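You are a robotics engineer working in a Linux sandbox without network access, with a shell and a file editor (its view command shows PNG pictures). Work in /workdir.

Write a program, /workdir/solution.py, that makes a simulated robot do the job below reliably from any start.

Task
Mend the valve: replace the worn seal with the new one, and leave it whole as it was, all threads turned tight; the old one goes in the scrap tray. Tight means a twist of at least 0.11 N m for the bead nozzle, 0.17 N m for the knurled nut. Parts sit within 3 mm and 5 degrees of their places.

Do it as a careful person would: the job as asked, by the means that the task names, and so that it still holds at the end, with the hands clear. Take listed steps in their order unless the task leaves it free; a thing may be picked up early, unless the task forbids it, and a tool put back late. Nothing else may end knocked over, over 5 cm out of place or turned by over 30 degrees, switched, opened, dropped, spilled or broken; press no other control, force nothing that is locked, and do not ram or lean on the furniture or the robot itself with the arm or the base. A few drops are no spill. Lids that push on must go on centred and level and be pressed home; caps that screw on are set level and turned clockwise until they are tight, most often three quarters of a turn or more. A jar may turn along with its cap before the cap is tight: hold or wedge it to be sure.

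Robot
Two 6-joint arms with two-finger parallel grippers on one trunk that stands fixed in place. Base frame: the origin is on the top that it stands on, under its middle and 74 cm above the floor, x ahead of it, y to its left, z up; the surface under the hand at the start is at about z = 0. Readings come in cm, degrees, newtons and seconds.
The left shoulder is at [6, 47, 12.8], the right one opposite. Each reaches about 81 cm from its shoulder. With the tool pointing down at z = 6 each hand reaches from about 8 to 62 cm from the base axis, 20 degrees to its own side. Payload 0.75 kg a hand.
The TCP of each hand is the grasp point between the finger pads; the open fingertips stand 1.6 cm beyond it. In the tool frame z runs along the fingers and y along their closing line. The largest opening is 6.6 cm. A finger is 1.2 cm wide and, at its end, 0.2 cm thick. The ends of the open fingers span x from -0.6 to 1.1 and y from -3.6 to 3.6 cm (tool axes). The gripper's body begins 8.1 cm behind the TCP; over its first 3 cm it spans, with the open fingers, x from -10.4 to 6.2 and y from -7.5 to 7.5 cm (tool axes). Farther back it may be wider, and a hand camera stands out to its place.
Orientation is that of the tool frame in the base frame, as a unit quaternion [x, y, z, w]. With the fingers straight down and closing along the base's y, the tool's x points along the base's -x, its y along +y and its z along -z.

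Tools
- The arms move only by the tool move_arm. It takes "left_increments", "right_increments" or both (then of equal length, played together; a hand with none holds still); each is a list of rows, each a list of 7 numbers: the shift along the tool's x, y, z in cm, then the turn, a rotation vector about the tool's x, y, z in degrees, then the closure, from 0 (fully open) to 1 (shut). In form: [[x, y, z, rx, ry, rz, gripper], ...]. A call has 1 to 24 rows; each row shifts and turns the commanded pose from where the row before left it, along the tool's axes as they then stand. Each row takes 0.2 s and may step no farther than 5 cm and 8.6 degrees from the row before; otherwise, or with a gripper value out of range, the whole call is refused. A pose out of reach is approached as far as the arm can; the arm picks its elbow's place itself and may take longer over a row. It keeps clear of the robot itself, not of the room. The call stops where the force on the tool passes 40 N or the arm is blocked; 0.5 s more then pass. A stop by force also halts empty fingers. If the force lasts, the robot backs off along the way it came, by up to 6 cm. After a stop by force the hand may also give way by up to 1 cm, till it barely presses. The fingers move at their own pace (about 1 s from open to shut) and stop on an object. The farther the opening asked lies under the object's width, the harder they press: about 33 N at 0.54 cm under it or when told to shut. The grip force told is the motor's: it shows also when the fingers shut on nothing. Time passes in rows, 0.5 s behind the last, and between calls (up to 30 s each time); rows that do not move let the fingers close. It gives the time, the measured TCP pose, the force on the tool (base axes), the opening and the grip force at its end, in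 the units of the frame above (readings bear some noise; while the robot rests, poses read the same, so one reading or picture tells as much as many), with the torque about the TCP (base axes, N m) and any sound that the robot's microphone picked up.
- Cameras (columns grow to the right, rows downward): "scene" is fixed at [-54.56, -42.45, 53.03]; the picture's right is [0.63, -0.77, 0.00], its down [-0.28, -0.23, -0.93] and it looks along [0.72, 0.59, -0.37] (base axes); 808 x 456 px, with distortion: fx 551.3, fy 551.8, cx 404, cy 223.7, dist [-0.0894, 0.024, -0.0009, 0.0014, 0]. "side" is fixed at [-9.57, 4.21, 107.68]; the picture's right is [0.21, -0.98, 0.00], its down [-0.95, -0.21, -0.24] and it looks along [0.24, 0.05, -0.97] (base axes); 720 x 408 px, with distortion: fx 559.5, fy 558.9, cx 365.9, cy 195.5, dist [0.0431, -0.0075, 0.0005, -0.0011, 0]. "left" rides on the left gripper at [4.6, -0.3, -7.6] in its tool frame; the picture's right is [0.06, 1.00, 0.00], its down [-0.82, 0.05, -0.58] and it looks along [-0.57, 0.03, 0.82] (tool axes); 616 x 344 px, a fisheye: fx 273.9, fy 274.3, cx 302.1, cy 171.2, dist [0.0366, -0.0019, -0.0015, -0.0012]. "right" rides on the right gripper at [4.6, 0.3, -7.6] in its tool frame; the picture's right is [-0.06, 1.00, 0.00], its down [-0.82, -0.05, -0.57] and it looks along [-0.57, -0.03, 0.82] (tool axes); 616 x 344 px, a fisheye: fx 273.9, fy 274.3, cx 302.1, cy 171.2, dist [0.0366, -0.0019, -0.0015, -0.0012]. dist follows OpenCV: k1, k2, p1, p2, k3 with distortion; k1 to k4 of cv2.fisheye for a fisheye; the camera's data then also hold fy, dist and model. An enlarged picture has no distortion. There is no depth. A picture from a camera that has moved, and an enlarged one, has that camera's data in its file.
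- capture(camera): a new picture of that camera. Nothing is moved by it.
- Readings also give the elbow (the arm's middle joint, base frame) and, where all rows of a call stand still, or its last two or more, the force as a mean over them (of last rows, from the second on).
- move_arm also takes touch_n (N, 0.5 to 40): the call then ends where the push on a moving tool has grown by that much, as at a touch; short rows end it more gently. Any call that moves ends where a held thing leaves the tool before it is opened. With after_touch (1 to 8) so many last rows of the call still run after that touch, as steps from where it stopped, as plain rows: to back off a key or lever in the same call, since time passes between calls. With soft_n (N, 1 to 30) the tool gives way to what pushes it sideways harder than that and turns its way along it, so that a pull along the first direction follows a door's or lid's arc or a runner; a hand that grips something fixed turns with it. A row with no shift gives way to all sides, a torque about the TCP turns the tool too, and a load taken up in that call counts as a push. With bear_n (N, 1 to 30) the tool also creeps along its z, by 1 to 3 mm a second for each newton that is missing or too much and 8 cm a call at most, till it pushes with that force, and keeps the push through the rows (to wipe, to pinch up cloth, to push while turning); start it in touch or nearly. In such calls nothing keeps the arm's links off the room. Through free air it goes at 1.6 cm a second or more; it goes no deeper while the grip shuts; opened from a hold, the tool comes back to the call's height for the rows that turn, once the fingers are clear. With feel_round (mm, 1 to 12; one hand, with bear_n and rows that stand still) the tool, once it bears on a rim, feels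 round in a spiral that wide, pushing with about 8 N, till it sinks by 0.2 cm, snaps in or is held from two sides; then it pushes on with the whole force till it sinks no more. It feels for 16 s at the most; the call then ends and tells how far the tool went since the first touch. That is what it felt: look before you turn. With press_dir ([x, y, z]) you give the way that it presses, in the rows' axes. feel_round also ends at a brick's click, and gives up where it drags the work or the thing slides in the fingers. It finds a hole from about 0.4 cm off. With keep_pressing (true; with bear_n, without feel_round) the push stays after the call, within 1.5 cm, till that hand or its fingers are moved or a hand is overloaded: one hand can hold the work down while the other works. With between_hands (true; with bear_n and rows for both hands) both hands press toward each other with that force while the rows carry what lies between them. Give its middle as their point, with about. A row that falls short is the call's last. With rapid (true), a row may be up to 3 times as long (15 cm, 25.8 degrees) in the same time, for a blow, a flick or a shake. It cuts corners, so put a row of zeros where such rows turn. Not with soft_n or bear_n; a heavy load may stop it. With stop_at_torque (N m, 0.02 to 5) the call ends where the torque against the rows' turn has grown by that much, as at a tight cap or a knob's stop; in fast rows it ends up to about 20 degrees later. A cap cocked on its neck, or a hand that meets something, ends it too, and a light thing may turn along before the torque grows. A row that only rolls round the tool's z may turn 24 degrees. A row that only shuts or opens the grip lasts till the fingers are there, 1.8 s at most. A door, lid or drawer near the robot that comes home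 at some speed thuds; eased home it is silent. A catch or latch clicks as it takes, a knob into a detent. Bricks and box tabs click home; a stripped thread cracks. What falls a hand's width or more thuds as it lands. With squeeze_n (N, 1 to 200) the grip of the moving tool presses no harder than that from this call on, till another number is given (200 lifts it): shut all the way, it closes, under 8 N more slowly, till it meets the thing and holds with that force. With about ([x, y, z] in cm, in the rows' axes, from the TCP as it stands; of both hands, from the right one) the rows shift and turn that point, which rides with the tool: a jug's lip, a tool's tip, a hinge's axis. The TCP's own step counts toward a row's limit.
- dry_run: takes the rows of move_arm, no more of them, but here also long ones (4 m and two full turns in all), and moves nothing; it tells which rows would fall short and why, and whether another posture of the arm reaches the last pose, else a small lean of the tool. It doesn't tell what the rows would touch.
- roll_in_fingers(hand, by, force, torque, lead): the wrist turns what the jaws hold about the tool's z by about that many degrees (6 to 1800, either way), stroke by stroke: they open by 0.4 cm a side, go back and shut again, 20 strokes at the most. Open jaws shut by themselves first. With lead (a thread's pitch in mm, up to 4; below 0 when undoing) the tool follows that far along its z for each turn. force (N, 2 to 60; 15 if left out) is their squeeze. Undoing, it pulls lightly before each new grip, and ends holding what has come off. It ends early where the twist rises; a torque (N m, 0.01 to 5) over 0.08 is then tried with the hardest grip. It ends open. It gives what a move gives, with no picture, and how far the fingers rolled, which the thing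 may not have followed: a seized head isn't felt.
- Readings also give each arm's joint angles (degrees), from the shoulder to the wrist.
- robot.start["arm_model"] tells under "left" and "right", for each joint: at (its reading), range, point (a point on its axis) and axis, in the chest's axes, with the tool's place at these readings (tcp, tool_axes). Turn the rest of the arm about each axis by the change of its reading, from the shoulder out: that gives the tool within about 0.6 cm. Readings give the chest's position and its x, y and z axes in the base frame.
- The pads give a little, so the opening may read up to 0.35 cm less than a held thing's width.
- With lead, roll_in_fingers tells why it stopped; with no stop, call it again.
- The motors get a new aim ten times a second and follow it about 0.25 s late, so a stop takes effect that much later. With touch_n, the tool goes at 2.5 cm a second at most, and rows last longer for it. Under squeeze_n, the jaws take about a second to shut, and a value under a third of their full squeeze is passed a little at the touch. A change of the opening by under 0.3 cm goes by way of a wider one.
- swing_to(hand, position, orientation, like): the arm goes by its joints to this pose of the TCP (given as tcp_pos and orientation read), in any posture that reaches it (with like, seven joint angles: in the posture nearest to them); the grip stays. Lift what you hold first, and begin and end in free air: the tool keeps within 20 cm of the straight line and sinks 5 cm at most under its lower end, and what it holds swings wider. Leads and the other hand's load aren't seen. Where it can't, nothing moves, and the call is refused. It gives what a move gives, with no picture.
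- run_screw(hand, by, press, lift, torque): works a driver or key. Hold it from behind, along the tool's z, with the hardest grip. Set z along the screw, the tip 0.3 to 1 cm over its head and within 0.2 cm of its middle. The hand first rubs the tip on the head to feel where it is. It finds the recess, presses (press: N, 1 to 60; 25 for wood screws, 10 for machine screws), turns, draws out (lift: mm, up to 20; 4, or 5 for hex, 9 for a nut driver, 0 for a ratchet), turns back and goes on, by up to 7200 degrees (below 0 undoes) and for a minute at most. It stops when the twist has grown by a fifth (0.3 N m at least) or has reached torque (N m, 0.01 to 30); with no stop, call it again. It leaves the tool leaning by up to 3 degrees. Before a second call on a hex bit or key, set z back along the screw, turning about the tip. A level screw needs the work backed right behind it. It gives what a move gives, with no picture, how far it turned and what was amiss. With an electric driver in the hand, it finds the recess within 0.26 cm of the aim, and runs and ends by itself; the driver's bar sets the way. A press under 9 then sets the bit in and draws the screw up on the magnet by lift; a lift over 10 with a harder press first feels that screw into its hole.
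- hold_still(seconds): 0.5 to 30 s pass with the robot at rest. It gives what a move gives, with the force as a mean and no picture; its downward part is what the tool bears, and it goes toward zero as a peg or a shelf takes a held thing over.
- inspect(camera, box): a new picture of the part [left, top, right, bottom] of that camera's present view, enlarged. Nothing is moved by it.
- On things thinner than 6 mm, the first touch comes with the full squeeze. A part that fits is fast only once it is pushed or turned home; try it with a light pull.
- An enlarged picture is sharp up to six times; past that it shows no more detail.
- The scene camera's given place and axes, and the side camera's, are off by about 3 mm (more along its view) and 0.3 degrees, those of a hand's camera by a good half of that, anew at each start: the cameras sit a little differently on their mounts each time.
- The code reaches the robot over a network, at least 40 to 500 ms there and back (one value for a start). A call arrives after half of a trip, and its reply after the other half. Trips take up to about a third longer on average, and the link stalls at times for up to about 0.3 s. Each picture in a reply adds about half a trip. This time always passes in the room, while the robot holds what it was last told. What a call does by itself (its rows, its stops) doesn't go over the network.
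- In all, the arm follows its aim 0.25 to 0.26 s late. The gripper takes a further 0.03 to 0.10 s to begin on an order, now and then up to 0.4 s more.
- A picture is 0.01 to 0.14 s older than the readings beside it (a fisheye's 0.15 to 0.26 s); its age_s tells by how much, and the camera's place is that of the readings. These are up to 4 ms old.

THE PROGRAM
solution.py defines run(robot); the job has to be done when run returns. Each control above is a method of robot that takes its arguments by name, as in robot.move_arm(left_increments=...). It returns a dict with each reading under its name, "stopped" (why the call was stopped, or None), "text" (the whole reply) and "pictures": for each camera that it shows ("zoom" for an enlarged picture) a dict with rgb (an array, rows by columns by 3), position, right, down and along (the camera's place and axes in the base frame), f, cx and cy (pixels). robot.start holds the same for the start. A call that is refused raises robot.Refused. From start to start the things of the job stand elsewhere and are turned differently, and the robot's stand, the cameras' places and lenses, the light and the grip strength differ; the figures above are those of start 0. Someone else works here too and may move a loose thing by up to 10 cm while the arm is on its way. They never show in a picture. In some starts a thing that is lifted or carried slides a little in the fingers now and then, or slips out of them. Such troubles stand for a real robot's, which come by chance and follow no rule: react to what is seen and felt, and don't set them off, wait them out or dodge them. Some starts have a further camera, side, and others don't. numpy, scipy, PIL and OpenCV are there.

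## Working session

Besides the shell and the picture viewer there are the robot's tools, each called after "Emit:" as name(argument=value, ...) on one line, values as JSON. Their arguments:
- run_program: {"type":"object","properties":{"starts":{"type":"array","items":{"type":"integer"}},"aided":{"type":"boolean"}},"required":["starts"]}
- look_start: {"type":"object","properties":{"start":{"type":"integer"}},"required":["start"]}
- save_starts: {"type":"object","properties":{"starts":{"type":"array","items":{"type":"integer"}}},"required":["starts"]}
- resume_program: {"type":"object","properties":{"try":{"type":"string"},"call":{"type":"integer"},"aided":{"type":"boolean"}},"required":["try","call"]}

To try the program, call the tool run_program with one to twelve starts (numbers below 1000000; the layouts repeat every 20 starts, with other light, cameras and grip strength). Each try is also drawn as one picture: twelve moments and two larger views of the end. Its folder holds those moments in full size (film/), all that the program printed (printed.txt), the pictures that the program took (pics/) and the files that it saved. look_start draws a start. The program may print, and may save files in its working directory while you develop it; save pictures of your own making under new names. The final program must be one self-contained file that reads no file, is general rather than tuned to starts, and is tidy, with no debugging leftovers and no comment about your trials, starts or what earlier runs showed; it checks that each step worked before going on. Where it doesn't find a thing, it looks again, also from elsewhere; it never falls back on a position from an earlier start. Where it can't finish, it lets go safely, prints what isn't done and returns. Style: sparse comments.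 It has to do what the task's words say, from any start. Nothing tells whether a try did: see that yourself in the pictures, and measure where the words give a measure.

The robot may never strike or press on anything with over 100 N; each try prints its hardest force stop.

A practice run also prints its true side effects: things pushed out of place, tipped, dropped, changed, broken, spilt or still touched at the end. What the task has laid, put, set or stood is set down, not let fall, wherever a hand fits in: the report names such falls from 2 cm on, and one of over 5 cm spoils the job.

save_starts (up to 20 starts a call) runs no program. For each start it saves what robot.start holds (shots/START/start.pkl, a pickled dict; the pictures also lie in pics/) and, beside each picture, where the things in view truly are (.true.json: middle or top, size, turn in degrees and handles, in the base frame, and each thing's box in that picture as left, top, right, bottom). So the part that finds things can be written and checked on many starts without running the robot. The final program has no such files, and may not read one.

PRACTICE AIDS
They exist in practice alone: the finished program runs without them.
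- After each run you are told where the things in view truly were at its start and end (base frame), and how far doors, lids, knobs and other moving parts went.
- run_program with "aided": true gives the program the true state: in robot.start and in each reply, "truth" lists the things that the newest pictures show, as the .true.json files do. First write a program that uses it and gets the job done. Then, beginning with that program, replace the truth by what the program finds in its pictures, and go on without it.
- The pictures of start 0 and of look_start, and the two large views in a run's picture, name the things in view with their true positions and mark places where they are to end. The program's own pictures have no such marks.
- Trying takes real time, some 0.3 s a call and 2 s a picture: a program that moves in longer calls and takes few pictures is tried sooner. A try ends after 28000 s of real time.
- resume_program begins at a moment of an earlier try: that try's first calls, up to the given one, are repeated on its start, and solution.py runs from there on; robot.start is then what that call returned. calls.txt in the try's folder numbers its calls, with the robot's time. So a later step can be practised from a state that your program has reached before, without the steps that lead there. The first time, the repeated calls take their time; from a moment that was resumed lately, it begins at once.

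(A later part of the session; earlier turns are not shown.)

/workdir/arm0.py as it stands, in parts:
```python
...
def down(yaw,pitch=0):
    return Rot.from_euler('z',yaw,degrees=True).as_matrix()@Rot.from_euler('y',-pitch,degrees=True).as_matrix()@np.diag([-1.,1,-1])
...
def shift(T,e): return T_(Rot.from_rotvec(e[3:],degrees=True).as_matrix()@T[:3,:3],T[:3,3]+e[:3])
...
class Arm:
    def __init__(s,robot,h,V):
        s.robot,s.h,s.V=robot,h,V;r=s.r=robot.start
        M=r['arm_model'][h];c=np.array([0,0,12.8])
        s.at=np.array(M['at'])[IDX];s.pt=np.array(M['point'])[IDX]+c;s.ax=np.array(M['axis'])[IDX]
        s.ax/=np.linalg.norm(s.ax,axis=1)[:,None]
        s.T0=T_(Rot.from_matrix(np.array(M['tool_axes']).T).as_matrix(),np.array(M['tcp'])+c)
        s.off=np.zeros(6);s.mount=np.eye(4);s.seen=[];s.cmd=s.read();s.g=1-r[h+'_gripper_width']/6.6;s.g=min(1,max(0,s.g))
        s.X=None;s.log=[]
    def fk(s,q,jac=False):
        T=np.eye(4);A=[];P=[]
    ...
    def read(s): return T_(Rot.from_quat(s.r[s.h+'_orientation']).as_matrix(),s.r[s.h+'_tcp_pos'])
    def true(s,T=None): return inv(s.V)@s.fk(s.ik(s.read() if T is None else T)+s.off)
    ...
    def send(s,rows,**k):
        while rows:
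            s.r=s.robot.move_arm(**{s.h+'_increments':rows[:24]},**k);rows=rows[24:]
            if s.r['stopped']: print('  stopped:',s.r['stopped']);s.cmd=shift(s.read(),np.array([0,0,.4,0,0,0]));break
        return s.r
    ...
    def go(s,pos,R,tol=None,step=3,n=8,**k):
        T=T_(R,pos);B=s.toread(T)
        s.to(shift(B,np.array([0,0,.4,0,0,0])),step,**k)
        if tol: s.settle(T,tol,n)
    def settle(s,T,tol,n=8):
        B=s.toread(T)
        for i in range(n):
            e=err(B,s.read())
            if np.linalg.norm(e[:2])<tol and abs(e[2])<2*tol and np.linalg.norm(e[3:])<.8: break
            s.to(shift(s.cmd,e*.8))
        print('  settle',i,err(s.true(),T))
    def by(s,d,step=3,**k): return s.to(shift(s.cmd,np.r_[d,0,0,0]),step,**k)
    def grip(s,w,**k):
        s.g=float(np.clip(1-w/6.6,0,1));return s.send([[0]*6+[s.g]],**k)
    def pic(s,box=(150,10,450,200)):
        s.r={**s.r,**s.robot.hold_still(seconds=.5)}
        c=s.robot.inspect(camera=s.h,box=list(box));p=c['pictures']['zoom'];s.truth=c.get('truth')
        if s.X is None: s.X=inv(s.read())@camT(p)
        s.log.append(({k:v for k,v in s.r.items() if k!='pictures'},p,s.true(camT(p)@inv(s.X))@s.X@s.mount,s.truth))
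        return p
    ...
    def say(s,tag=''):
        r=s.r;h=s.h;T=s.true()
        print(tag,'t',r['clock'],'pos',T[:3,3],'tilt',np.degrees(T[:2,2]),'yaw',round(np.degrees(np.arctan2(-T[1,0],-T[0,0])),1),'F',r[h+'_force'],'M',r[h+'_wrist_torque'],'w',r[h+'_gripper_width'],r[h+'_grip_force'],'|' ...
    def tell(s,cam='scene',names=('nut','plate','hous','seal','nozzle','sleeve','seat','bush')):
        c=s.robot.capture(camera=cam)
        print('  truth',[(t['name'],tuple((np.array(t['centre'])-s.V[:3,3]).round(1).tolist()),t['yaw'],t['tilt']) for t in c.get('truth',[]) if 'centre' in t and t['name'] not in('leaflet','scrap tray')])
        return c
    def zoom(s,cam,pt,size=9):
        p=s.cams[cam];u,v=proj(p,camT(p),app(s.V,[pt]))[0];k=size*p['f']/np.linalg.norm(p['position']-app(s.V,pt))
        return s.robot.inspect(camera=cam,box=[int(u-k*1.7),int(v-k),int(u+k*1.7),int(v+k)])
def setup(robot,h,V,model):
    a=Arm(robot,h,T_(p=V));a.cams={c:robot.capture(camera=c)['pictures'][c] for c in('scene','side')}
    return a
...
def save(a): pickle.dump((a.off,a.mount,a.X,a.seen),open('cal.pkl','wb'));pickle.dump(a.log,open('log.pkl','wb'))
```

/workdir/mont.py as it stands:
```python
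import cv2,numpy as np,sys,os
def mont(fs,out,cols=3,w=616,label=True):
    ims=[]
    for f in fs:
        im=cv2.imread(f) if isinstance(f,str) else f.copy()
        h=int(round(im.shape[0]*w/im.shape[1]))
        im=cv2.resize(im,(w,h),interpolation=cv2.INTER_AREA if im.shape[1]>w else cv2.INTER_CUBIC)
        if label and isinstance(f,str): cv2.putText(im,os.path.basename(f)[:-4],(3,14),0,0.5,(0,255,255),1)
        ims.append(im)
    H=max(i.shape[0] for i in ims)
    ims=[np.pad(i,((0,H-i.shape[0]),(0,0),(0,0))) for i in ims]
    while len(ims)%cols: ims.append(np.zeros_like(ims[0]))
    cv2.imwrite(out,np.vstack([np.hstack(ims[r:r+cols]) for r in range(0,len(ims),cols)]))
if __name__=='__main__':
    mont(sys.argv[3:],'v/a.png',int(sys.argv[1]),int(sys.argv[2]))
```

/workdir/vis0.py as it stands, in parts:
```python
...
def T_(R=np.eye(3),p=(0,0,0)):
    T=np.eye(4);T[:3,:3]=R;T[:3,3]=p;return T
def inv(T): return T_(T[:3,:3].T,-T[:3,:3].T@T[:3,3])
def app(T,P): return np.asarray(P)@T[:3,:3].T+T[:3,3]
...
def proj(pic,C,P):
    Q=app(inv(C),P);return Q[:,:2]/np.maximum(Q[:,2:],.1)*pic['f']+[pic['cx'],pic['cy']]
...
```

View /workdir/v/a.png

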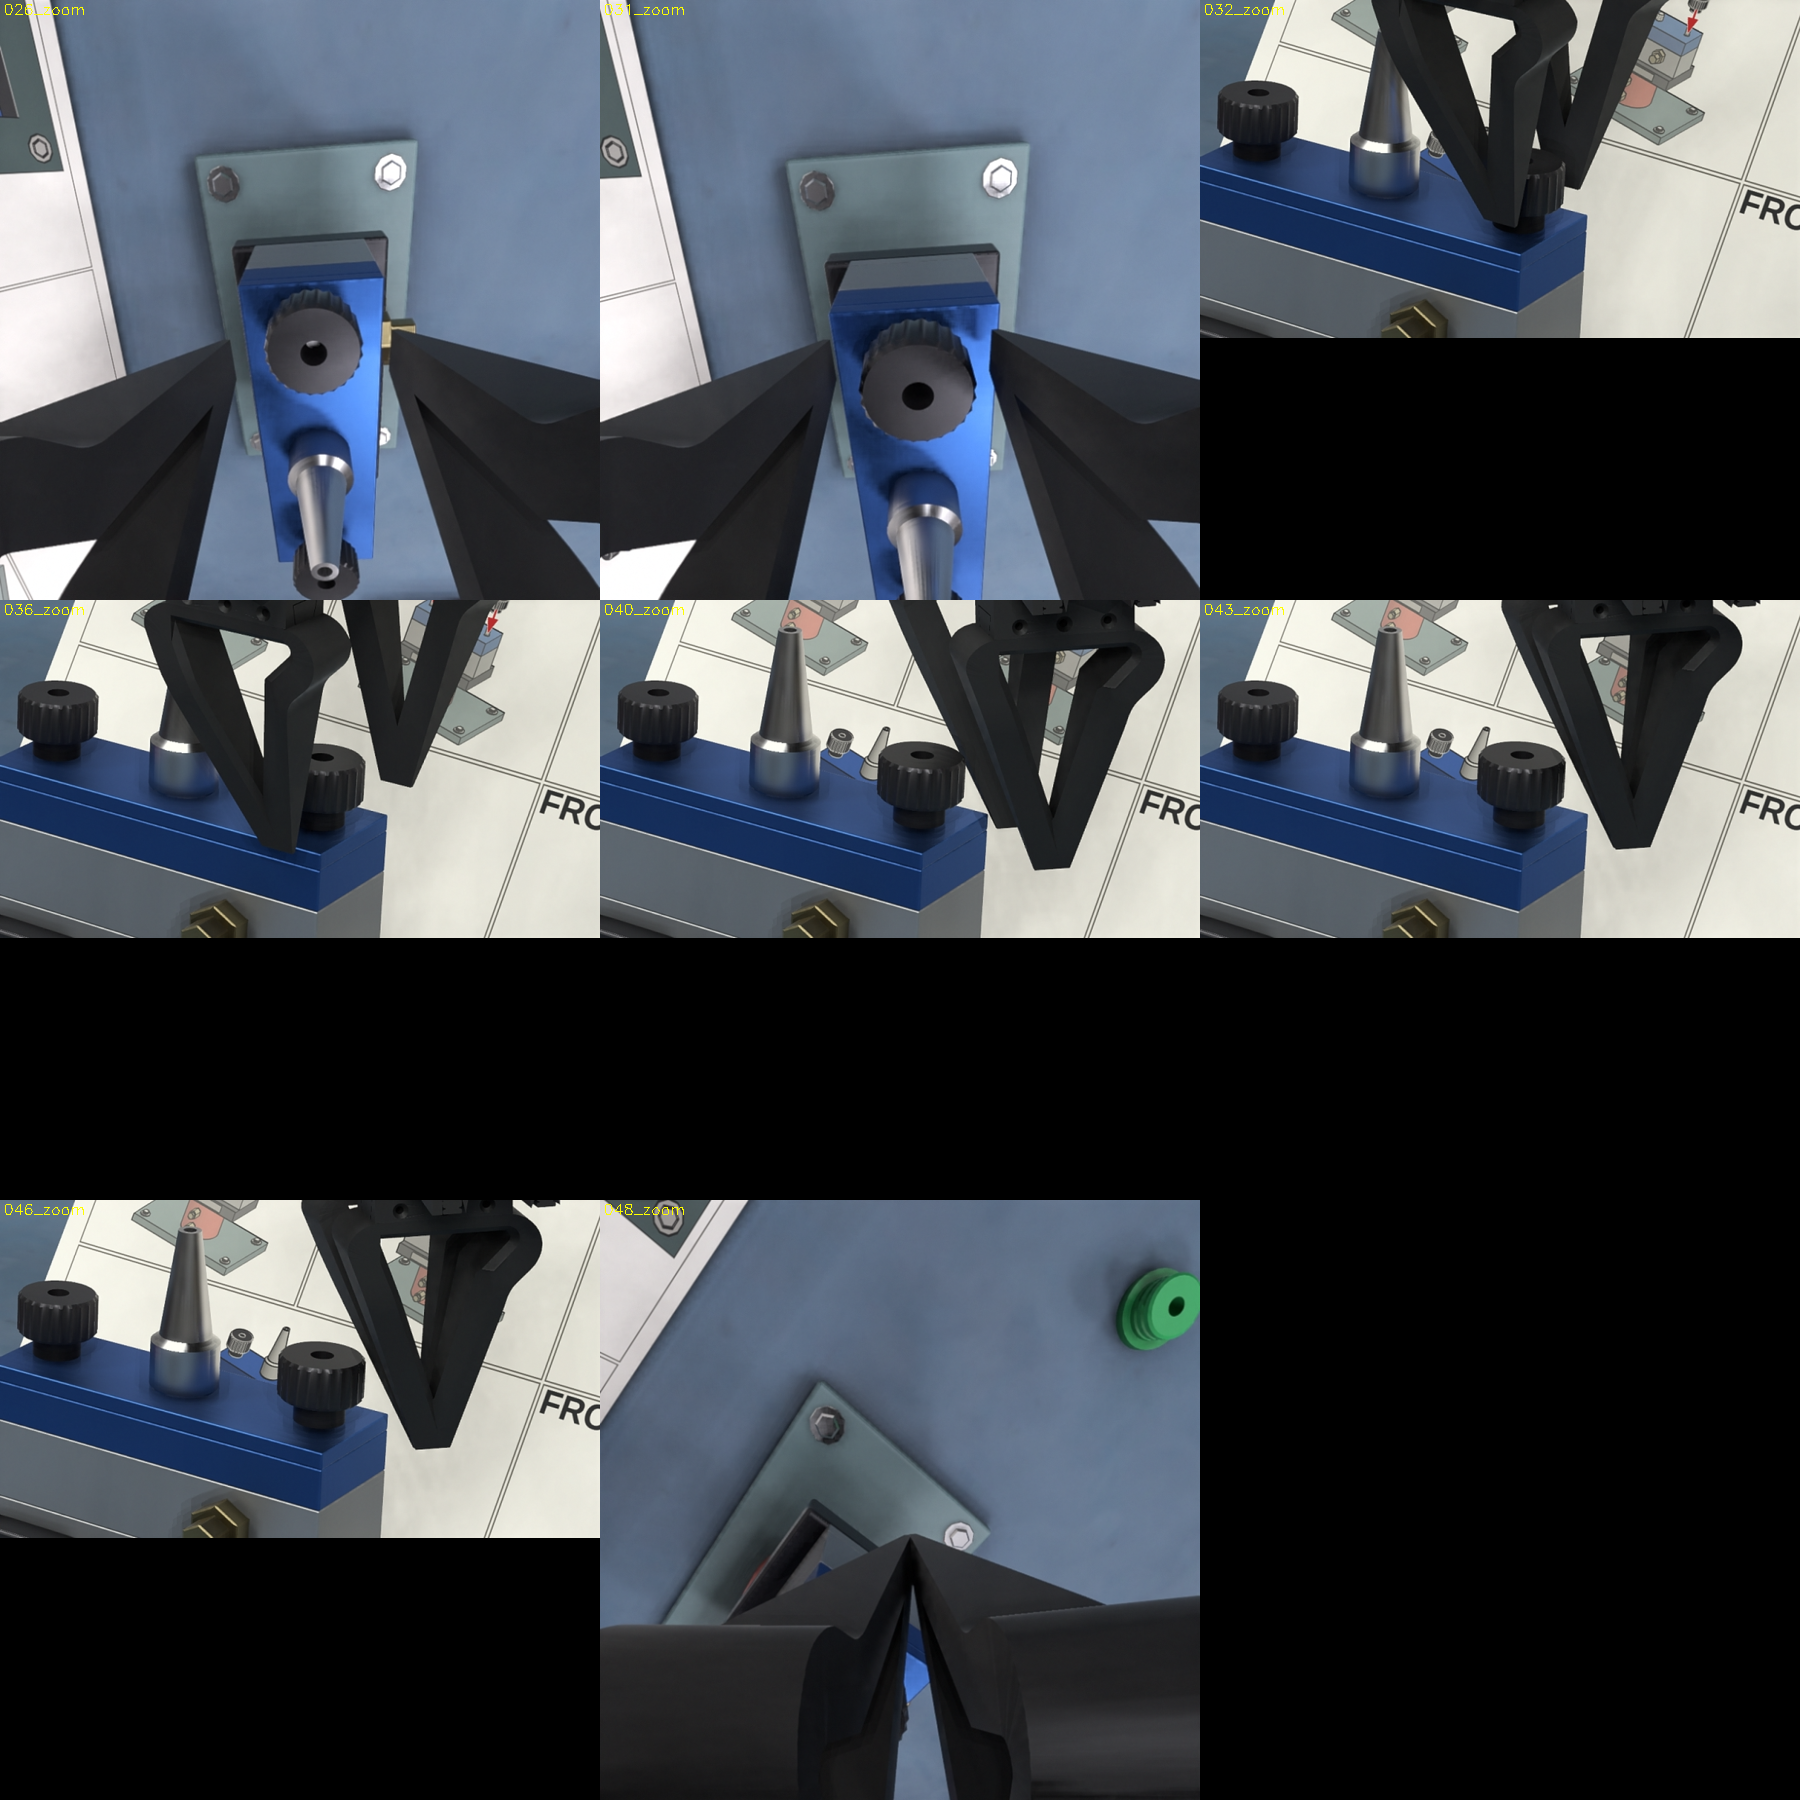

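```bash
cd /workdir; cat > t5.py <<'E'
from vis0 import *
import pickle
np.set_printoptions(suppress=True,linewidth=200,precision=2)
off,mount,X,seen=pickle.load(open('runs/006_start9/cal.pkl','rb'))
log=pickle.load(open('runs/006_start9/log.pkl','rb'))
ims=[]
import json
def rect(rgb,pic,y,fish=False):
    xs=np.arange(-5,4,.02);zs=np.arange(-7,2.5,.02)
    P=np.stack(np.meshgrid(xs,[y],zs,indexing='ij'),-1)[:,0].transpose(1,0,2).reshape(-1,3)
    if fish:
        Q=app(inv(X@mount),P);K=np.array([[pic['f'],0,pic['cx']],[0,pic['fy'],pic['cy']],[0,0,1]])
        uv=cv2.fisheye.distortPoints((Q[:,:2]/np.maximum(Q[:,2:],.01))[None],K,np.array(pic['dist']))[0]
    else: uv=proj(pic,X@mount,P)
    uv=uv.reshape(len(zs),len(xs),2).astype(np.float32)
    im=cv2.remap((np.sqrt(rgb/255.)*330).clip(0,255).astype(np.uint8),uv[...,0],uv[...,1],cv2.INTER_LINEAR)
    for x in range(-5,4): cv2.line(im,(int((x+5)*50),0),(int((x+5)*50),999),(255,255,0) if x==0 else (0,160,0),1)
    for z in range(-7,3): cv2.line(im,(0,int((z+7)*50)),(999,int((z+7)*50)),(255,255,0) if z==0 else (0,160,0),1)
    return im
r,p,C,t=log[0];w=r['right_gripper_width']
ims=[rect(p['rgb'],p,w/2),rect(p['rgb'],p,-w/2)]
st=pickle.load(open('shots/9/start.pkl','rb'));p=st['pictures']['right']
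ims+=[rect(p['rgb'],p,3.3,True),rect(p['rgb'],p,-3.3,True)]
cv2.imwrite('v/a.png',np.hstack(ims)[...,::-1])
E
python3 t5.py; cat runs/006_start9/calls.txt | tail -22
```

```text
20 27.4 s move_arm
21 28.7 s hold_still
22 29.0 s inspect
23 31.0 s move_arm
24 32.0 s move_arm
25 33.4 s hold_still
26 33.7 s inspect
27 34.8 s inspect
28 106.6 s roll_in_fingers
29 106.9 s capture
30 107.3 s inspect
31 170.4 s roll_in_fingers
32 170.7 s capture
33 171.2 s inspect
34 174.6 s roll_in_fingers
35 174.9 s capture
36 175.4 s inspect
37 177.8 s roll_in_fingers
38 178.1 s capture
39 178.5 s inspect
40 179.9 s hold_still
41 180.2 s inspect
```

View /workdir/v/a.png

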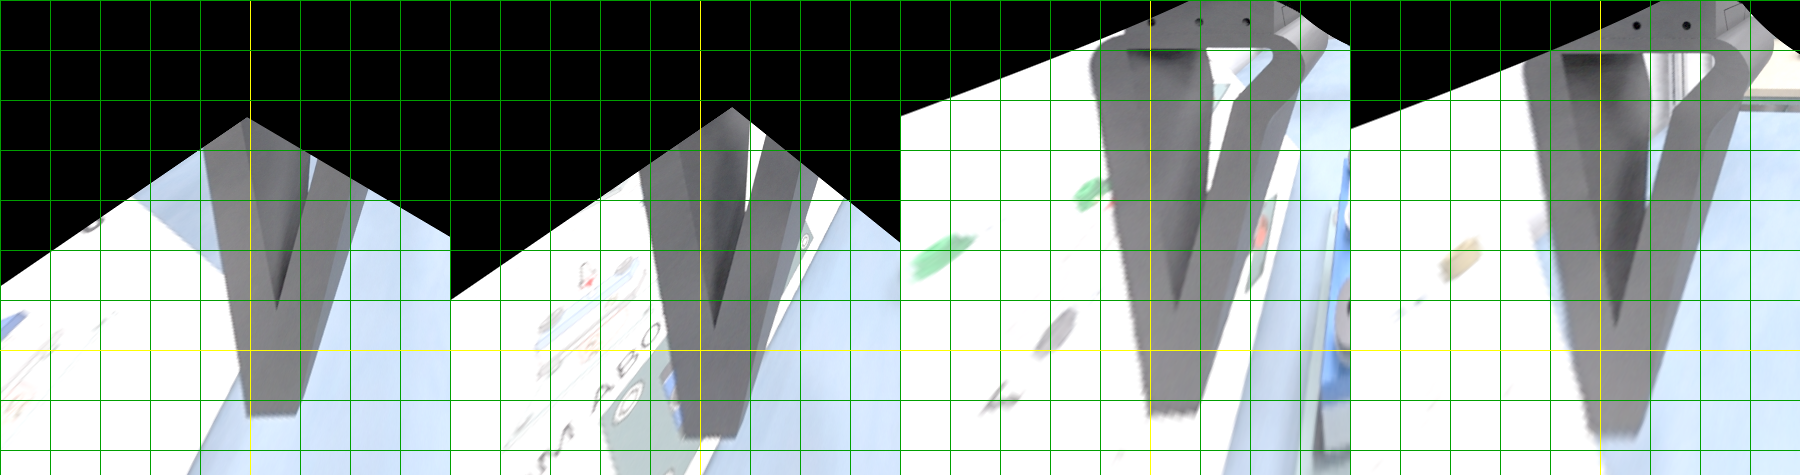

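```bash
cd /workdir; cat >> arm0.py <<'E'
def resume(robot,h,V,run):
    a=setup(robot,h,V,None);a.off,a.mount,a.X,a.seen=pickle.load(open(f'/workdir/runs/{run}/cal.pkl','rb'))
    a.cmd=shift(a.read(),np.array([0,0,.4,0,0,0]));return a
def roll(a,ang,rate=24,**k):
    n=int(np.ceil(abs(ang)/rate));a.cmd=a.cmd@T_(Rot.from_euler('z',ang,degrees=True).as_matrix())
    return a.send([[0,0,0,0,0,ang/n,a.g]]*n,**k)
def at(a,p,yaw,ex=0): 
    R=down(yaw);return np.array(p,float)-R[:,0]*ex,R
E
cat > exp.py <<'E'
def run(robot):
    a=resume(robot,'right',[26,-5,0],'006_start9')
    a.g=1-3.4/6.6
    a.go([0,-4.6,16],down(0));a.go([0,-4.6,14.0],down(0),.08,step=1);a.say('at nut')
    for k in range(9):
        a.grip(0,squeeze_n=25);a.say('shut')
        if k==0:
            for i in range(5): roll(a,-2);a.say(' r')
            roll(a,-170)
        else: roll(a,-180)
        a.say('rolled');a.tell()
        if k>=4: a.zoom('scene',[0,-4.6,14],3)
        a.grip(3.4);roll(a,180);a.settle(T_(down(0),[0,-4.6,14.0+.06*k]),.08)
    a.grip(0,squeeze_n=15);a.pic()
    for i in range(4):
        a.by([0,0,.5],touch_n=12);a.say('lift');a.tell();a.zoom('scene',[0,-4.6,14],3)
    a.pic()
    save(a)
E
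cat vis0.py arm0.py exp.py > solution.py
```

```text
(no output)
```

Emit:
resume_program(try="runs/006_start9", call=22, aided=true)

```text
start 9: the program ran to its end; ended at 222 s after 152 calls; force stops 1, the hardest at 45 N; side effects: none; picture: runs/007_start9/film.png
truly, at the start (base frame, cm): seal middle [22.3, -23.8, 1.0], turned 19.0 degrees; valve housing middle [25.2, -5.0, 8.6], turned -90.0 degrees; nozzle plate middle [26.0, -5.0, 11.6], turned -90.0 degrees; bead nozzle middle [26.0, -5.0, 14.5], turned -90.0 degrees; knurled nut middle [26.0, -0.4, 13.0], turned -90.0 degrees; knurled nut middle [26.0, -9.6, 13.0], turned -90.0 degrees; scrap tray top [17.5, 28.0, 0.4], turned -90.0 degrees; leaflet middle [46.2, -10.1, 13.3], turned -97.0 degrees; scrap tray middle [17.5, 28.0, 1.3], turned -90.0 degrees
truly, at the end (base frame, cm): seal middle [22.3, -23.8, 1.0], turned 19.0 degrees; valve housing middle [25.2, -5.0, 8.6], turned -90.0 degrees; nozzle plate middle [26.0, -5.0, 11.6], turned -90.0 degrees; bead nozzle middle [26.0, -5.0, 14.5], turned -90.0 degrees; knurled nut middle [26.0, -0.4, 13.0], turned -89.0 degrees; knurled nut middle [26.0, -9.6, 13.3], turned -82.0 degrees; scrap tray top [17.5, 28.0, 0.4], turned -90.0 degrees; leaflet middle [46.2, -10.1, 13.3], turned -97.0 degrees; scrap tray middle [17.5, 28.0, 1.3], turned -90.0 degrees
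.8 pos [-1.91 -3.61 14.57] tilt [-0.69  0.38] yaw 3.8 F [0.2, -0.9, 0.8] M [-0.1, 0.06, 0.02] w 0.0 1.9 | stops so far: 16, the hardest at 45 N
rolled t 194.2 pos [-2.26 -3.41 14.57] tilt [-1.03  0.51] yaw -176.3 F [-2.1, -0.4, 0.1] M [0.04, -0.04, 0.0] w 0.0 2.1 | stops so far: 16, the hardest at 45 N
  truth [('seal', (-3.7, -18.8, 1.0), 19.0, 0), ('valve housing', (-0.8, 0.0, 8.6), -90.0, 0), ('nozzle plate', (0.0, 0.0, 11.6), -90.0, 0), ('bead nozzle', (0.0, 0.0, 14.5), -90.0, 0), ('knurled nut', (0.0, 4.6, 13.0), -89.0, 0), ('knurled nut', (0.0, -4.6, 13.3), 119.0, 0)]
  stopped: stopped in row 1 (right hand): the arm was blocked (hand on something outside); the commanded pose is now the measured one
  settle 7 [-1.78  1.01  0.11  0.4   0.79  3.55]
lift t 213.7 pos [-1.87 -3.65 14.92] tilt [-1.14  0.13] yaw 3.7 F [-2.1, -3.1, -1.6] M [0.08, -0.09, -0.02] w 0.0 3.3 | stops so far: 17, the hardest at 45 N
  truth [('seal', (-3.7, -18.8, 1.0), 19.0, 0), ('valve housing', (-0.8, 0.0, 8.6), -90.0, 0), ('nozzle plate', (0.0, 0.0, 11.6), -90.0, 0), ('bead nozzle', (0.0, 0.0, 14.5), -90.0, 0), ('knurled nut', (0.0, 4.6, 13.0), -89.0, 0), ('knurled nut', (0.0, -4.6, 13.3), -82.0, 0)]
lift t 215.6 pos [-1.86 -3.67 15.29] tilt [-1.24  0.01] yaw 3.7 F [-0.1, -2.5, -1.7] M [0.11, -0.08, 0.0] w 0.0 3.0 | stops so far: 17, the hardest at 45 N
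  truth [('seal', (-3.7, -18.8, 1.0), 19.0, 0), ('valve housing', (-0.8, 0.0, 8.6), -90.0, 0), ('nozzle plate', (0.0, 0.0, 11.6), -90.0, 0), ('bead nozzle', (0.0, 0.0, 14.5), -90.0, 0), ('knurled nut', (0.0, 4.6, 13.0), -89.0, 0), ('knurled nut', (0.0, -4.6, 13.3), -82.0, 0)]
lift t 217.5 pos [-1.81 -3.63 15.78] tilt [-1.23 -0.11] yaw 3.6 F [-0.6, -2.1, -2.1] M [0.11, -0.09, -0.01] w 0.0 2.9 | stops so far: 17, the hardest at 45 N
  truth [('seal', (-3.7, -18.8, 1.0), 19.0, 0), ('valve housing', (-0.8, 0.0, 8.6), -90.0, 0), ('nozzle plate', (0.0, 0.0, 11.6), -90.0, 0), ('bead nozzle', (0.0, 0.0, 14.5), -90.0, 0), ('knurled nut', (0.0, 4.6, 13.0), -89.0, 0), ('knurled nut', (0.0, -4.6, 13.3), -82.0, 0)]
lift t 219.4 pos [-1.81 -3.63 16.12] tilt [-1.34 -0.35] yaw 3.7 F [-0.4, -1.5, -2.3] M [0.08, -0.06, 0.0] w 0.0 2.6 | stops so far: 17, the hardest at 45 N
  truth [('seal', (-3.7, -18.8, 1.0), 19.0, 0), ('valve housing', (-0.8, 0.0, 8.6), -90.0, 0), ('nozzle plate', (0.0, 0.0, 11.6), -90.0, 0), ('bead nozzle', (0.0, 0.0, 14.5), -90.0, 0), ('knurled nut', (0.0, 4.6, 13.0), -89.0, 0), ('knurled nut', (0.0, -4.6, 13.3), -82.0, 0)]
```

```bash
cd /workdir; d=$(ls -d runs/* | tail -1); sed "s/('seal.*'bead nozzle'//" $d/printed.txt | head -50; python3 mont.py 4 450 $(ls $d/pics/*zoom.png | tail -n 11)
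```

```text
  settle 4 [ 0.02 -0.   -0.02 -0.2   0.13 -0.28]
at nut t 38.3 pos [ 0.02 -4.6  13.98] tilt [-0.13 -0.2 ] yaw -0.3 F [-2.5, -3.2, -1.5] M [0.1, -0.06, -0.05] w 3.4 0.1 | 
shut t 39.7 pos [ 0.02 -4.59 14.  ] tilt [ 0.1  -0.32] yaw 0.1 F [-0.1, -1.7, 0.3] M [0.09, -0.02, 0.05] w 2.4 22.7 | 
 r t 40.8 pos [ 0.02 -4.59 14.  ] tilt [ 0.1  -0.25] yaw 1.5 F [-2.2, -2.9, -0.1] M [0.19, -0.16, -0.09] w 2.4 22.4 | 
 r t 41.8 pos [ 0.02 -4.59 14.  ] tilt [ 0.09 -0.31] yaw 3.4 F [-0.8, -1.5, -1.0] M [0.19, -0.08, -0.11] w 2.4 22.4 | 
 r t 42.8 pos [ 0.02 -4.58 14.  ] tilt [ 0.08 -0.26] yaw 5.5 F [-1.7, -1.8, 0.1] M [0.16, -0.12, -0.08] w 2.4 22.2 | 
 r t 43.9 pos [ 0.02 -4.58 13.99] tilt [-0.05 -0.33] yaw 7.4 F [0.5, 0.7, 3.0] M [-0.15, 0.09, -0.04] w 2.4 22.7 | 
 r t 44.9 pos [ 0.02 -4.58 13.99] tilt [-0.06 -0.28] yaw 9.5 F [-1.6, -1.1, -0.6] M [-0.04, -0.16, -0.1] w 2.4 22.7 | 
rolled t 47.4 pos [-0.15 -4.59 14.02] tilt [-0.24 -0.41] yaw 179.4 F [-2.8, -5.9, 1.8] M [0.16, -0.04, -0.12] w 2.4 22.5 | 
  truth [, (0.0, 0.0, 14.5), -90.0, 0), ('knurled nut', (0.0, 4.6, 13.0), -90.0, 0), ('knurled nut', (0.0, -4.6, 13.0), 89.0, 0)]
  stopped: stopped in row 5 (right hand): the arm was blocked (hand on something outside); the commanded pose is now the measured one
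  stopped: stopped in row 1 (right hand): the arm was blocked (hand on something outside); the commanded pose is now the measured one
  settle 7 [-1.86  0.98  0.23  0.74  0.68  3.72]
shut t 65.2 pos [-2.03 -3.6  14.25] tilt [-0.93  0.84] yaw 3.7 F [0.0, 0.5, 0.5] M [-0.11, 0.1, 0.04] w 0.02 0.0 | stops so far: 2
rolled t 67.6 pos [-2.43 -3.53 14.3 ] tilt [-1.15  0.62] yaw -176.2 F [-3.7, -3.3, -0.9] M [0.07, -0.05, -0.05] w 0.04 0.5 | stops so far: 2
  truth [, (0.0, 0.0, 14.5), -90.0, 0), ('knurled nut', (0.0, 4.6, 13.0), -90.0, 0), ('knurled nut', (0.0, -4.6, 13.1), -111.0, 0)]
  stopped: stopped in row 1 (right hand): the force on the tool passed its limit at 45 N (the readings are from after the stop); the commanded pose is now the measured one
  stopped: stopped in row 1 (right hand): the arm was blocked (hand on something outside); the commanded pose is now the measured one
  settle 7 [-1.95  1.19  0.24  0.98  0.56  3.95]
shut t 83.5 pos [-2.01 -3.44 14.29] tilt [-0.59  0.75] yaw 3.7 F [-1.6, -1.7, -1.3] M [0.01, -0.05, -0.02] w 0.0 26.1 | stops so far: 4, the hardest at 45 N
rolled t 85.9 pos [-2.19 -3.28 14.39] tilt [-0.7   0.98] yaw -176.4 F [-1.1, -2.8, -0.8] M [0.08, 0.01, -0.04] w 0.0 25.5 | stops so far: 4, the hardest at 45 N
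  truth [, (0.0, 0.0, 14.5), -90.0, 0), ('knurled nut', (0.0, 4.6, 13.0), -90.0, 0), ('knurled nut', (0.0, -4.6, 13.1), -30.0, 0)]
  stopped: stopped in row 1 (right hand): the arm was blocked (hand on something outside); the commanded pose is now the measured one
  stopped: stopped in row 1 (right hand): the arm was blocked (hand on something outside); the commanded pose is now the measured one
  settle 7 [-1.96  1.02  0.23  0.52  0.79  3.81]
shut t 101.5 pos [-1.97 -3.6  14.35] tilt [-0.81  0.38] yaw 3.8 F [-1.3, -1.2, -0.4] M [0.05, -0.06, 0.0] w 0.0 15.7 | stops so far: 6, the hardest at 45 N
rolled t 103.9 pos [-2.31 -3.43 14.32] tilt [-1.03  0.4 ] yaw -176.3 F [-0.3, -0.1, 1.7] M [-0.12, 0.03, -0.01] w 0.0 15.3 | stops so far: 6, the hardest at 45 N
  truth [, (0.0, 0.0, 14.5), -90.0, 0), ('knurled nut', (0.0, 4.6, 13.0), -90.0, 0), ('knurled nut', (0.0, -4.6, 13.1), 52.0, 0)]
  stopped: stopped in row 1 (right hand): the arm was blocked (hand on something outside); the commanded pose is now the measured one
  stopped: stopped in row 1 (right hand): the arm was blocked (hand on something outside); the commanded pose is now the measured one
  settle 7 [-1.96  1.01  0.13  0.52  0.79  3.7 ]
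shut t 119.0 pos [-2.03 -3.59 14.36] tilt [-0.69  0.39] yaw 3.8 F [-0.7, -0.1, 0.5] M [-0.03, 0.06, 0.03] w 0.04 0.4 | stops so far: 8, the hardest at 45 N
rolled t 121.6 pos [-2.42 -3.43 14.34] tilt [-1.03  0.41] yaw -176.3 F [-3.2, -2.3, 1.9] M [-0.01, -0.06, -0.05] w 0.07 0.7 | stops so far: 8, the hardest at 45 N
  truth [, (0.0, 0.0, 14.5), -90.0, 0), ('knurled nut', (0.0, 4.6, 13.0), -90.0, 0), ('knurled nut', (0.0, -4.6, 13.2), 135.0, 0)]
  stopped: stopped in row 1 (right hand): the arm was blocked (hand on something outside); the commanded pose is now the measured one
  stopped: stopped in row 1 (right hand): the arm was blocked (hand on something outside); the commanded pose is now the measured one
  settle 7 [-1.9   1.07  0.19  0.74  0.79  3.8 ]
shut t 136.9 pos [-1.96 -3.57 14.43] tilt [-0.69  0.5 ] yaw 3.7 F [-1.4, -1.4, -0.9] M [-0.09, 0.12, 0.02] w 0.03 0.1 | stops so far: 10, the hardest at 45 N
rolled t 139.3 pos [-2.32 -3.39 14.43] tilt [-1.03  0.63] yaw -176.4 F [-1.7, 0.5, 2.1] M [0.0, 0.01, -0.02] w 0.03 0.0 | stops so far: 10, the hardest at 45 N
  truth [, (0.0, 0.0, 14.5), -90.0, 0), ('knurled nut', (0.0, 4.6, 13.0), -90.0, 0), ('knurled nut', (0.0, -4.6, 13.2), -147.0, 0)]
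  stopped: stopped in row 1 (right hand): the arm was blocked (hand on something outside); the commanded pose is now the measured one
  stopped: stopped in row 1 (right hand): the arm was blocked (hand on something outside); the commanded pose is now the measured one
  settle 7 [-1.87  1.09  0.25  0.75  0.67  3.68]
shut t 155.1 pos [-1.92 -3.52 14.6 ] tilt [-0.69  0.5 ] yaw 3.7 F [0.0, -0.5, 0.7] M [-0.11, 0.03, 0.0] w 0.01 4.7 | stops so far: 12, the hardest at 45 N
rolled t 157.5 pos [-2.21 -3.34 14.54] tilt [-0.8   0.64] yaw -176.4 F [-0.5, 1.2, 0.8] M [-0.09, -0.01, -0.02] w 0.01 5.1 | stops so far: 12, the hardest at 45 N
  truth [, (0.0, 0.0, 14.5), -90.0, 0), ('knurled nut', (0.0, 4.6, 13.0), -90.0, 0), ('knurled nut', (0.0, -4.6, 13.2), -59.0, 0)]
  stopped: stopped in row 1 (right hand): the arm was blocked (hand on something outside); the commanded pose is now the measured one
  stopped: stopped in row 1 (right hand): the arm was blocked (hand on something outside); the commanded pose is now the measured one
  settle 7 [-1.88  1.01  0.11  0.63  0.79  3.8 ]
shut t 173.4 pos [-1.95 -3.64 14.5 ] tilt [-0.58  0.39] yaw 3.8 F [-1.2, -1.9, -0.2] M [-0.1, 0.09, 0.0] w 0.01 3.6 | stops so far: 14, the hardest at 45 N
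```

View /workdir/v/a.png

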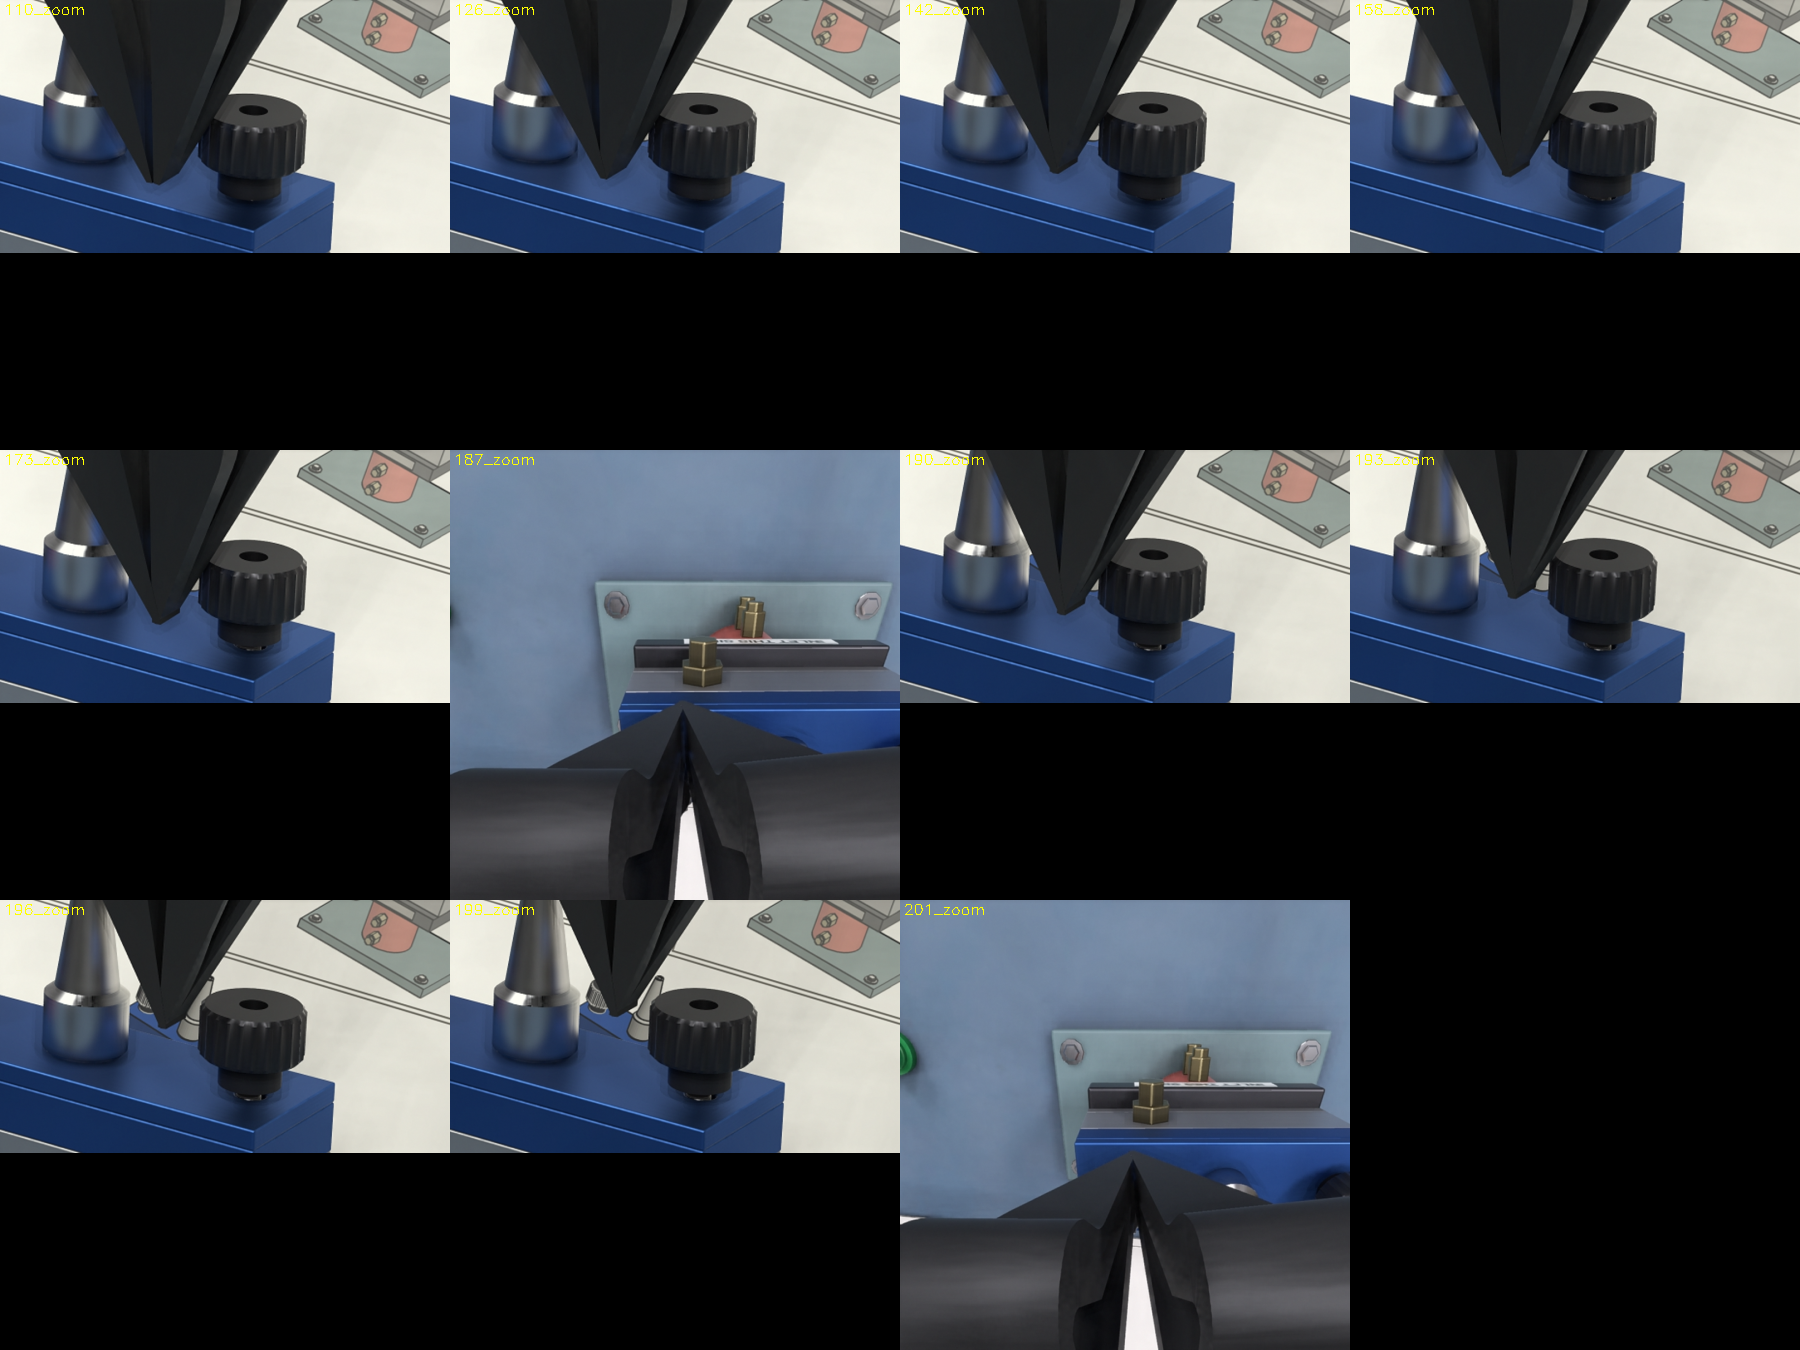

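```bash
cd /workdir; python3 - <<'E'
s=open('arm0.py').read()
s=s.replace("s.cmd=shift(s.read(),np.array([0,0,.4,0,0,0]));break","s.cmd=s.read()\n            if s.r['stopped'] and ('blocked' in s.r['stopped'] or 'limit' in s.r['stopped']): s.say('ABORT');s.zoom('scene',s.true()[:3,3],6);s.pic();save(s);raise SystemExit\n            if s.r['stopped']: break")
s=s.replace("""names=('nut','plate','hous','seal','nozzle','sleeve','seat','bush')):""","""names=None):""")
s=s.replace("""t['name'] not in('leaflet','scrap tray')])""","""t['name'] not in('leaflet','scrap tray') and (not names or any(n in t['name'] for n in names))])""")
open('arm0.py','w').write(s)
E
cat > exp.py <<'E'
def run(robot):
    a=resume(robot,'right',[26,-5,0],'006_start9')
    a.g=1-3.3/6.6
    a.go([0,-4.6,16],down(35));a.go([0,-4.6,14.0],down(35),.08,step=1);a.say('at nut')
    go=1-3.3/6.6
    for k in range(16):
        a.send([[0]*6+[1]]+[[0,0,0,0,0,-22,1]]*5,squeeze_n=20);a.g=1
        if k>=9:
            z=a.true()[2,3];a.by([0,0,1],touch_n=8);a.say('pull')
            if a.true()[2,3]-z>.5: break
            a.by([0,0,-.3])
        a.say('stroke');
        if k%2: a.tell(names=['nut'])
        a.g=go;a.send([[0]*6+[go]]+[[0,0,0,0,0,22,go]]*5)
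        a.settle(T_(down(35),[0,-4.6,14.0+.03*k]),.1)
    a.tell(names=['nut']);a.zoom('scene',[0,-4.6,14],3);a.pic()
    a.by([0,0,2]);a.tell(names=['nut']);a.zoom('scene',[0,-4.6,14],3);a.pic()
    save(a)
E
cat vis0.py arm0.py exp.py > solution.py
```

```text
(no output)
```

Emit:
resume_program(try="runs/006_start9", call=22, aided=true)

```text
start 9: the program ran to its end; ended at 139 s after 70 calls; force stops 1, the hardest at 40 N; side effects: none; picture: runs/008_start9/film.png
truly, at the start (base frame, cm): seal middle [22.3, -23.8, 1.0], turned 19.0 degrees; valve housing middle [25.2, -5.0, 8.6], turned -90.0 degrees; nozzle plate middle [26.0, -5.0, 11.6], turned -90.0 degrees; bead nozzle middle [26.0, -5.0, 14.5], turned -90.0 degrees; knurled nut middle [26.0, -0.4, 13.0], turned -90.0 degrees; knurled nut middle [26.0, -9.6, 13.0], turned -90.0 degrees; scrap tray top [17.5, 28.0, 0.4], turned -90.0 degrees; leaflet middle [46.2, -10.1, 13.3], turned -97.0 degrees; scrap tray middle [17.5, 28.0, 1.3], turned -90.0 degrees
truly, at the end (base frame, cm): seal middle [22.3, -23.8, 1.0], turned 19.0 degrees; valve housing middle [25.2, -5.0, 8.6], turned -90.0 degrees; nozzle plate middle [26.0, -5.0, 11.6], turned -90.0 degrees; bead nozzle middle [26.0, -5.0, 14.5], turned -90.0 degrees; knurled nut middle [26.0, -0.4, 13.0], turned -90.0 degrees; knurled nut middle [26.0, -9.6, 13.4], turned 114.0 degrees; scrap tray top [17.5, 28.0, 0.4], turned -90.0 degrees; leaflet middle [52.7, -8.3, 13.3], turned -89.0 degrees; scrap tray middle [17.5, 28.0, 1.3], turned -90.0 degrees
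F [0.9, 2.0, 0.5] M [-0.13, 0.05, 0.02] w 2.41 17.9 | stopped in row 1 (right hand): the force on the tool changed by as much as was asked; the commanded pose now lies on the row's line, as far along as the tool got
stroke t 94.1 pos [-0.03 -4.63 14.27] tilt [-0.05  0.15] yaw 144.4 F [-0.1, 0.1, 7.6] M [-0.2, 0.09, 0.03] w 2.41 18.9 | 
  truth [('knurled nut', (0.0, 4.6, 13.0), -90.0, 0), ('knurled nut', (0.0, -4.6, 13.3), -67.0, 0)]
  settle 7 [ 0.16 -0.17  0.06 -6.68 -1.09  0.33]
  stopped: stopped in row 1 (right hand): the force on the tool changed by as much as was asked; the commanded pose now lies on the row's line, as far along as the tool got
pull t 109.0 pos [ 0.   -4.51 14.34] tilt [ 0.93 -7.5 ] yaw 145.1 F [-0.7, -0.6, 5.1] M [-0.13, 0.02, 0.03] w 2.41 19.7 | stopped in row 1 (right hand): the force on the tool changed by as much as was asked; the commanded pose now lies on the row's line, as far along as the tool got
stroke t 110.0 pos [ 0.   -4.52 14.33] tilt [ 1.   -7.28] yaw 145.1 F [0.5, -1.3, 9.2] M [-0.14, 0.0, -0.05] w 2.4 19.1 | 
  settle 7 [  2.79   1.18  -1.29 -25.89 104.33 -90.03]
  stopped: stopped in row 1 (right hand): the force on the tool changed by as much as was asked; the commanded pose now lies on the row's line, as far along as the tool got
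pull t 131.1 pos [ 2.29 -3.62 12.49] tilt [-39.03  41.8 ] yaw 44.3 F [-0.9, -0.2, -0.9] M [0.0, -0.01, 0.0] w 0.01 11.1 | stopped in row 1 (right hand): the force on the tool changed by as much as was asked; the commanded pose now lies on the row's line, as far along as the tool got
stroke t 132.1 pos [ 2.28 -3.62 12.47] tilt [-39.36  41.53] yaw 44.6 F [-0.8, -1.7, 0.5] M [0.06, 0.05, -0.01] w 0.01 10.5 | 
  truth [('knurled nut', (0.0, 4.6, 13.0), -90.0, 0), ('knurled nut', (0.0, -4.6, 13.4), 112.0, 0)]
  stopped: stopped in row 6 (right hand): the force on the tool passed its limit at 40 N (the readings are from after the stop); the commanded pose is now the measured one
ABORT t 137.2 pos [ 3.92 -3.88 14.9 ] tilt [-39.51  32.9 ] yaw -173.7 F [4.6, 3.6, 2.4] M [0.11, -0.33, 0.23] w 3.3 0.0 | right hand out of reach, approached as far as the arm can: row 6 (row 6: joint 5 at its end (1 is at the shoulder); short by 0.2 cm and 7.0 degrees) / the right forearm leant on something, up to 5 N / stops so far: 1, the hardest at 40 N / stopped in row 6 (right hand): the force on the tool passed its limit at 40 N (the readings are from after the stop); the commanded pose is now the measured one
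```

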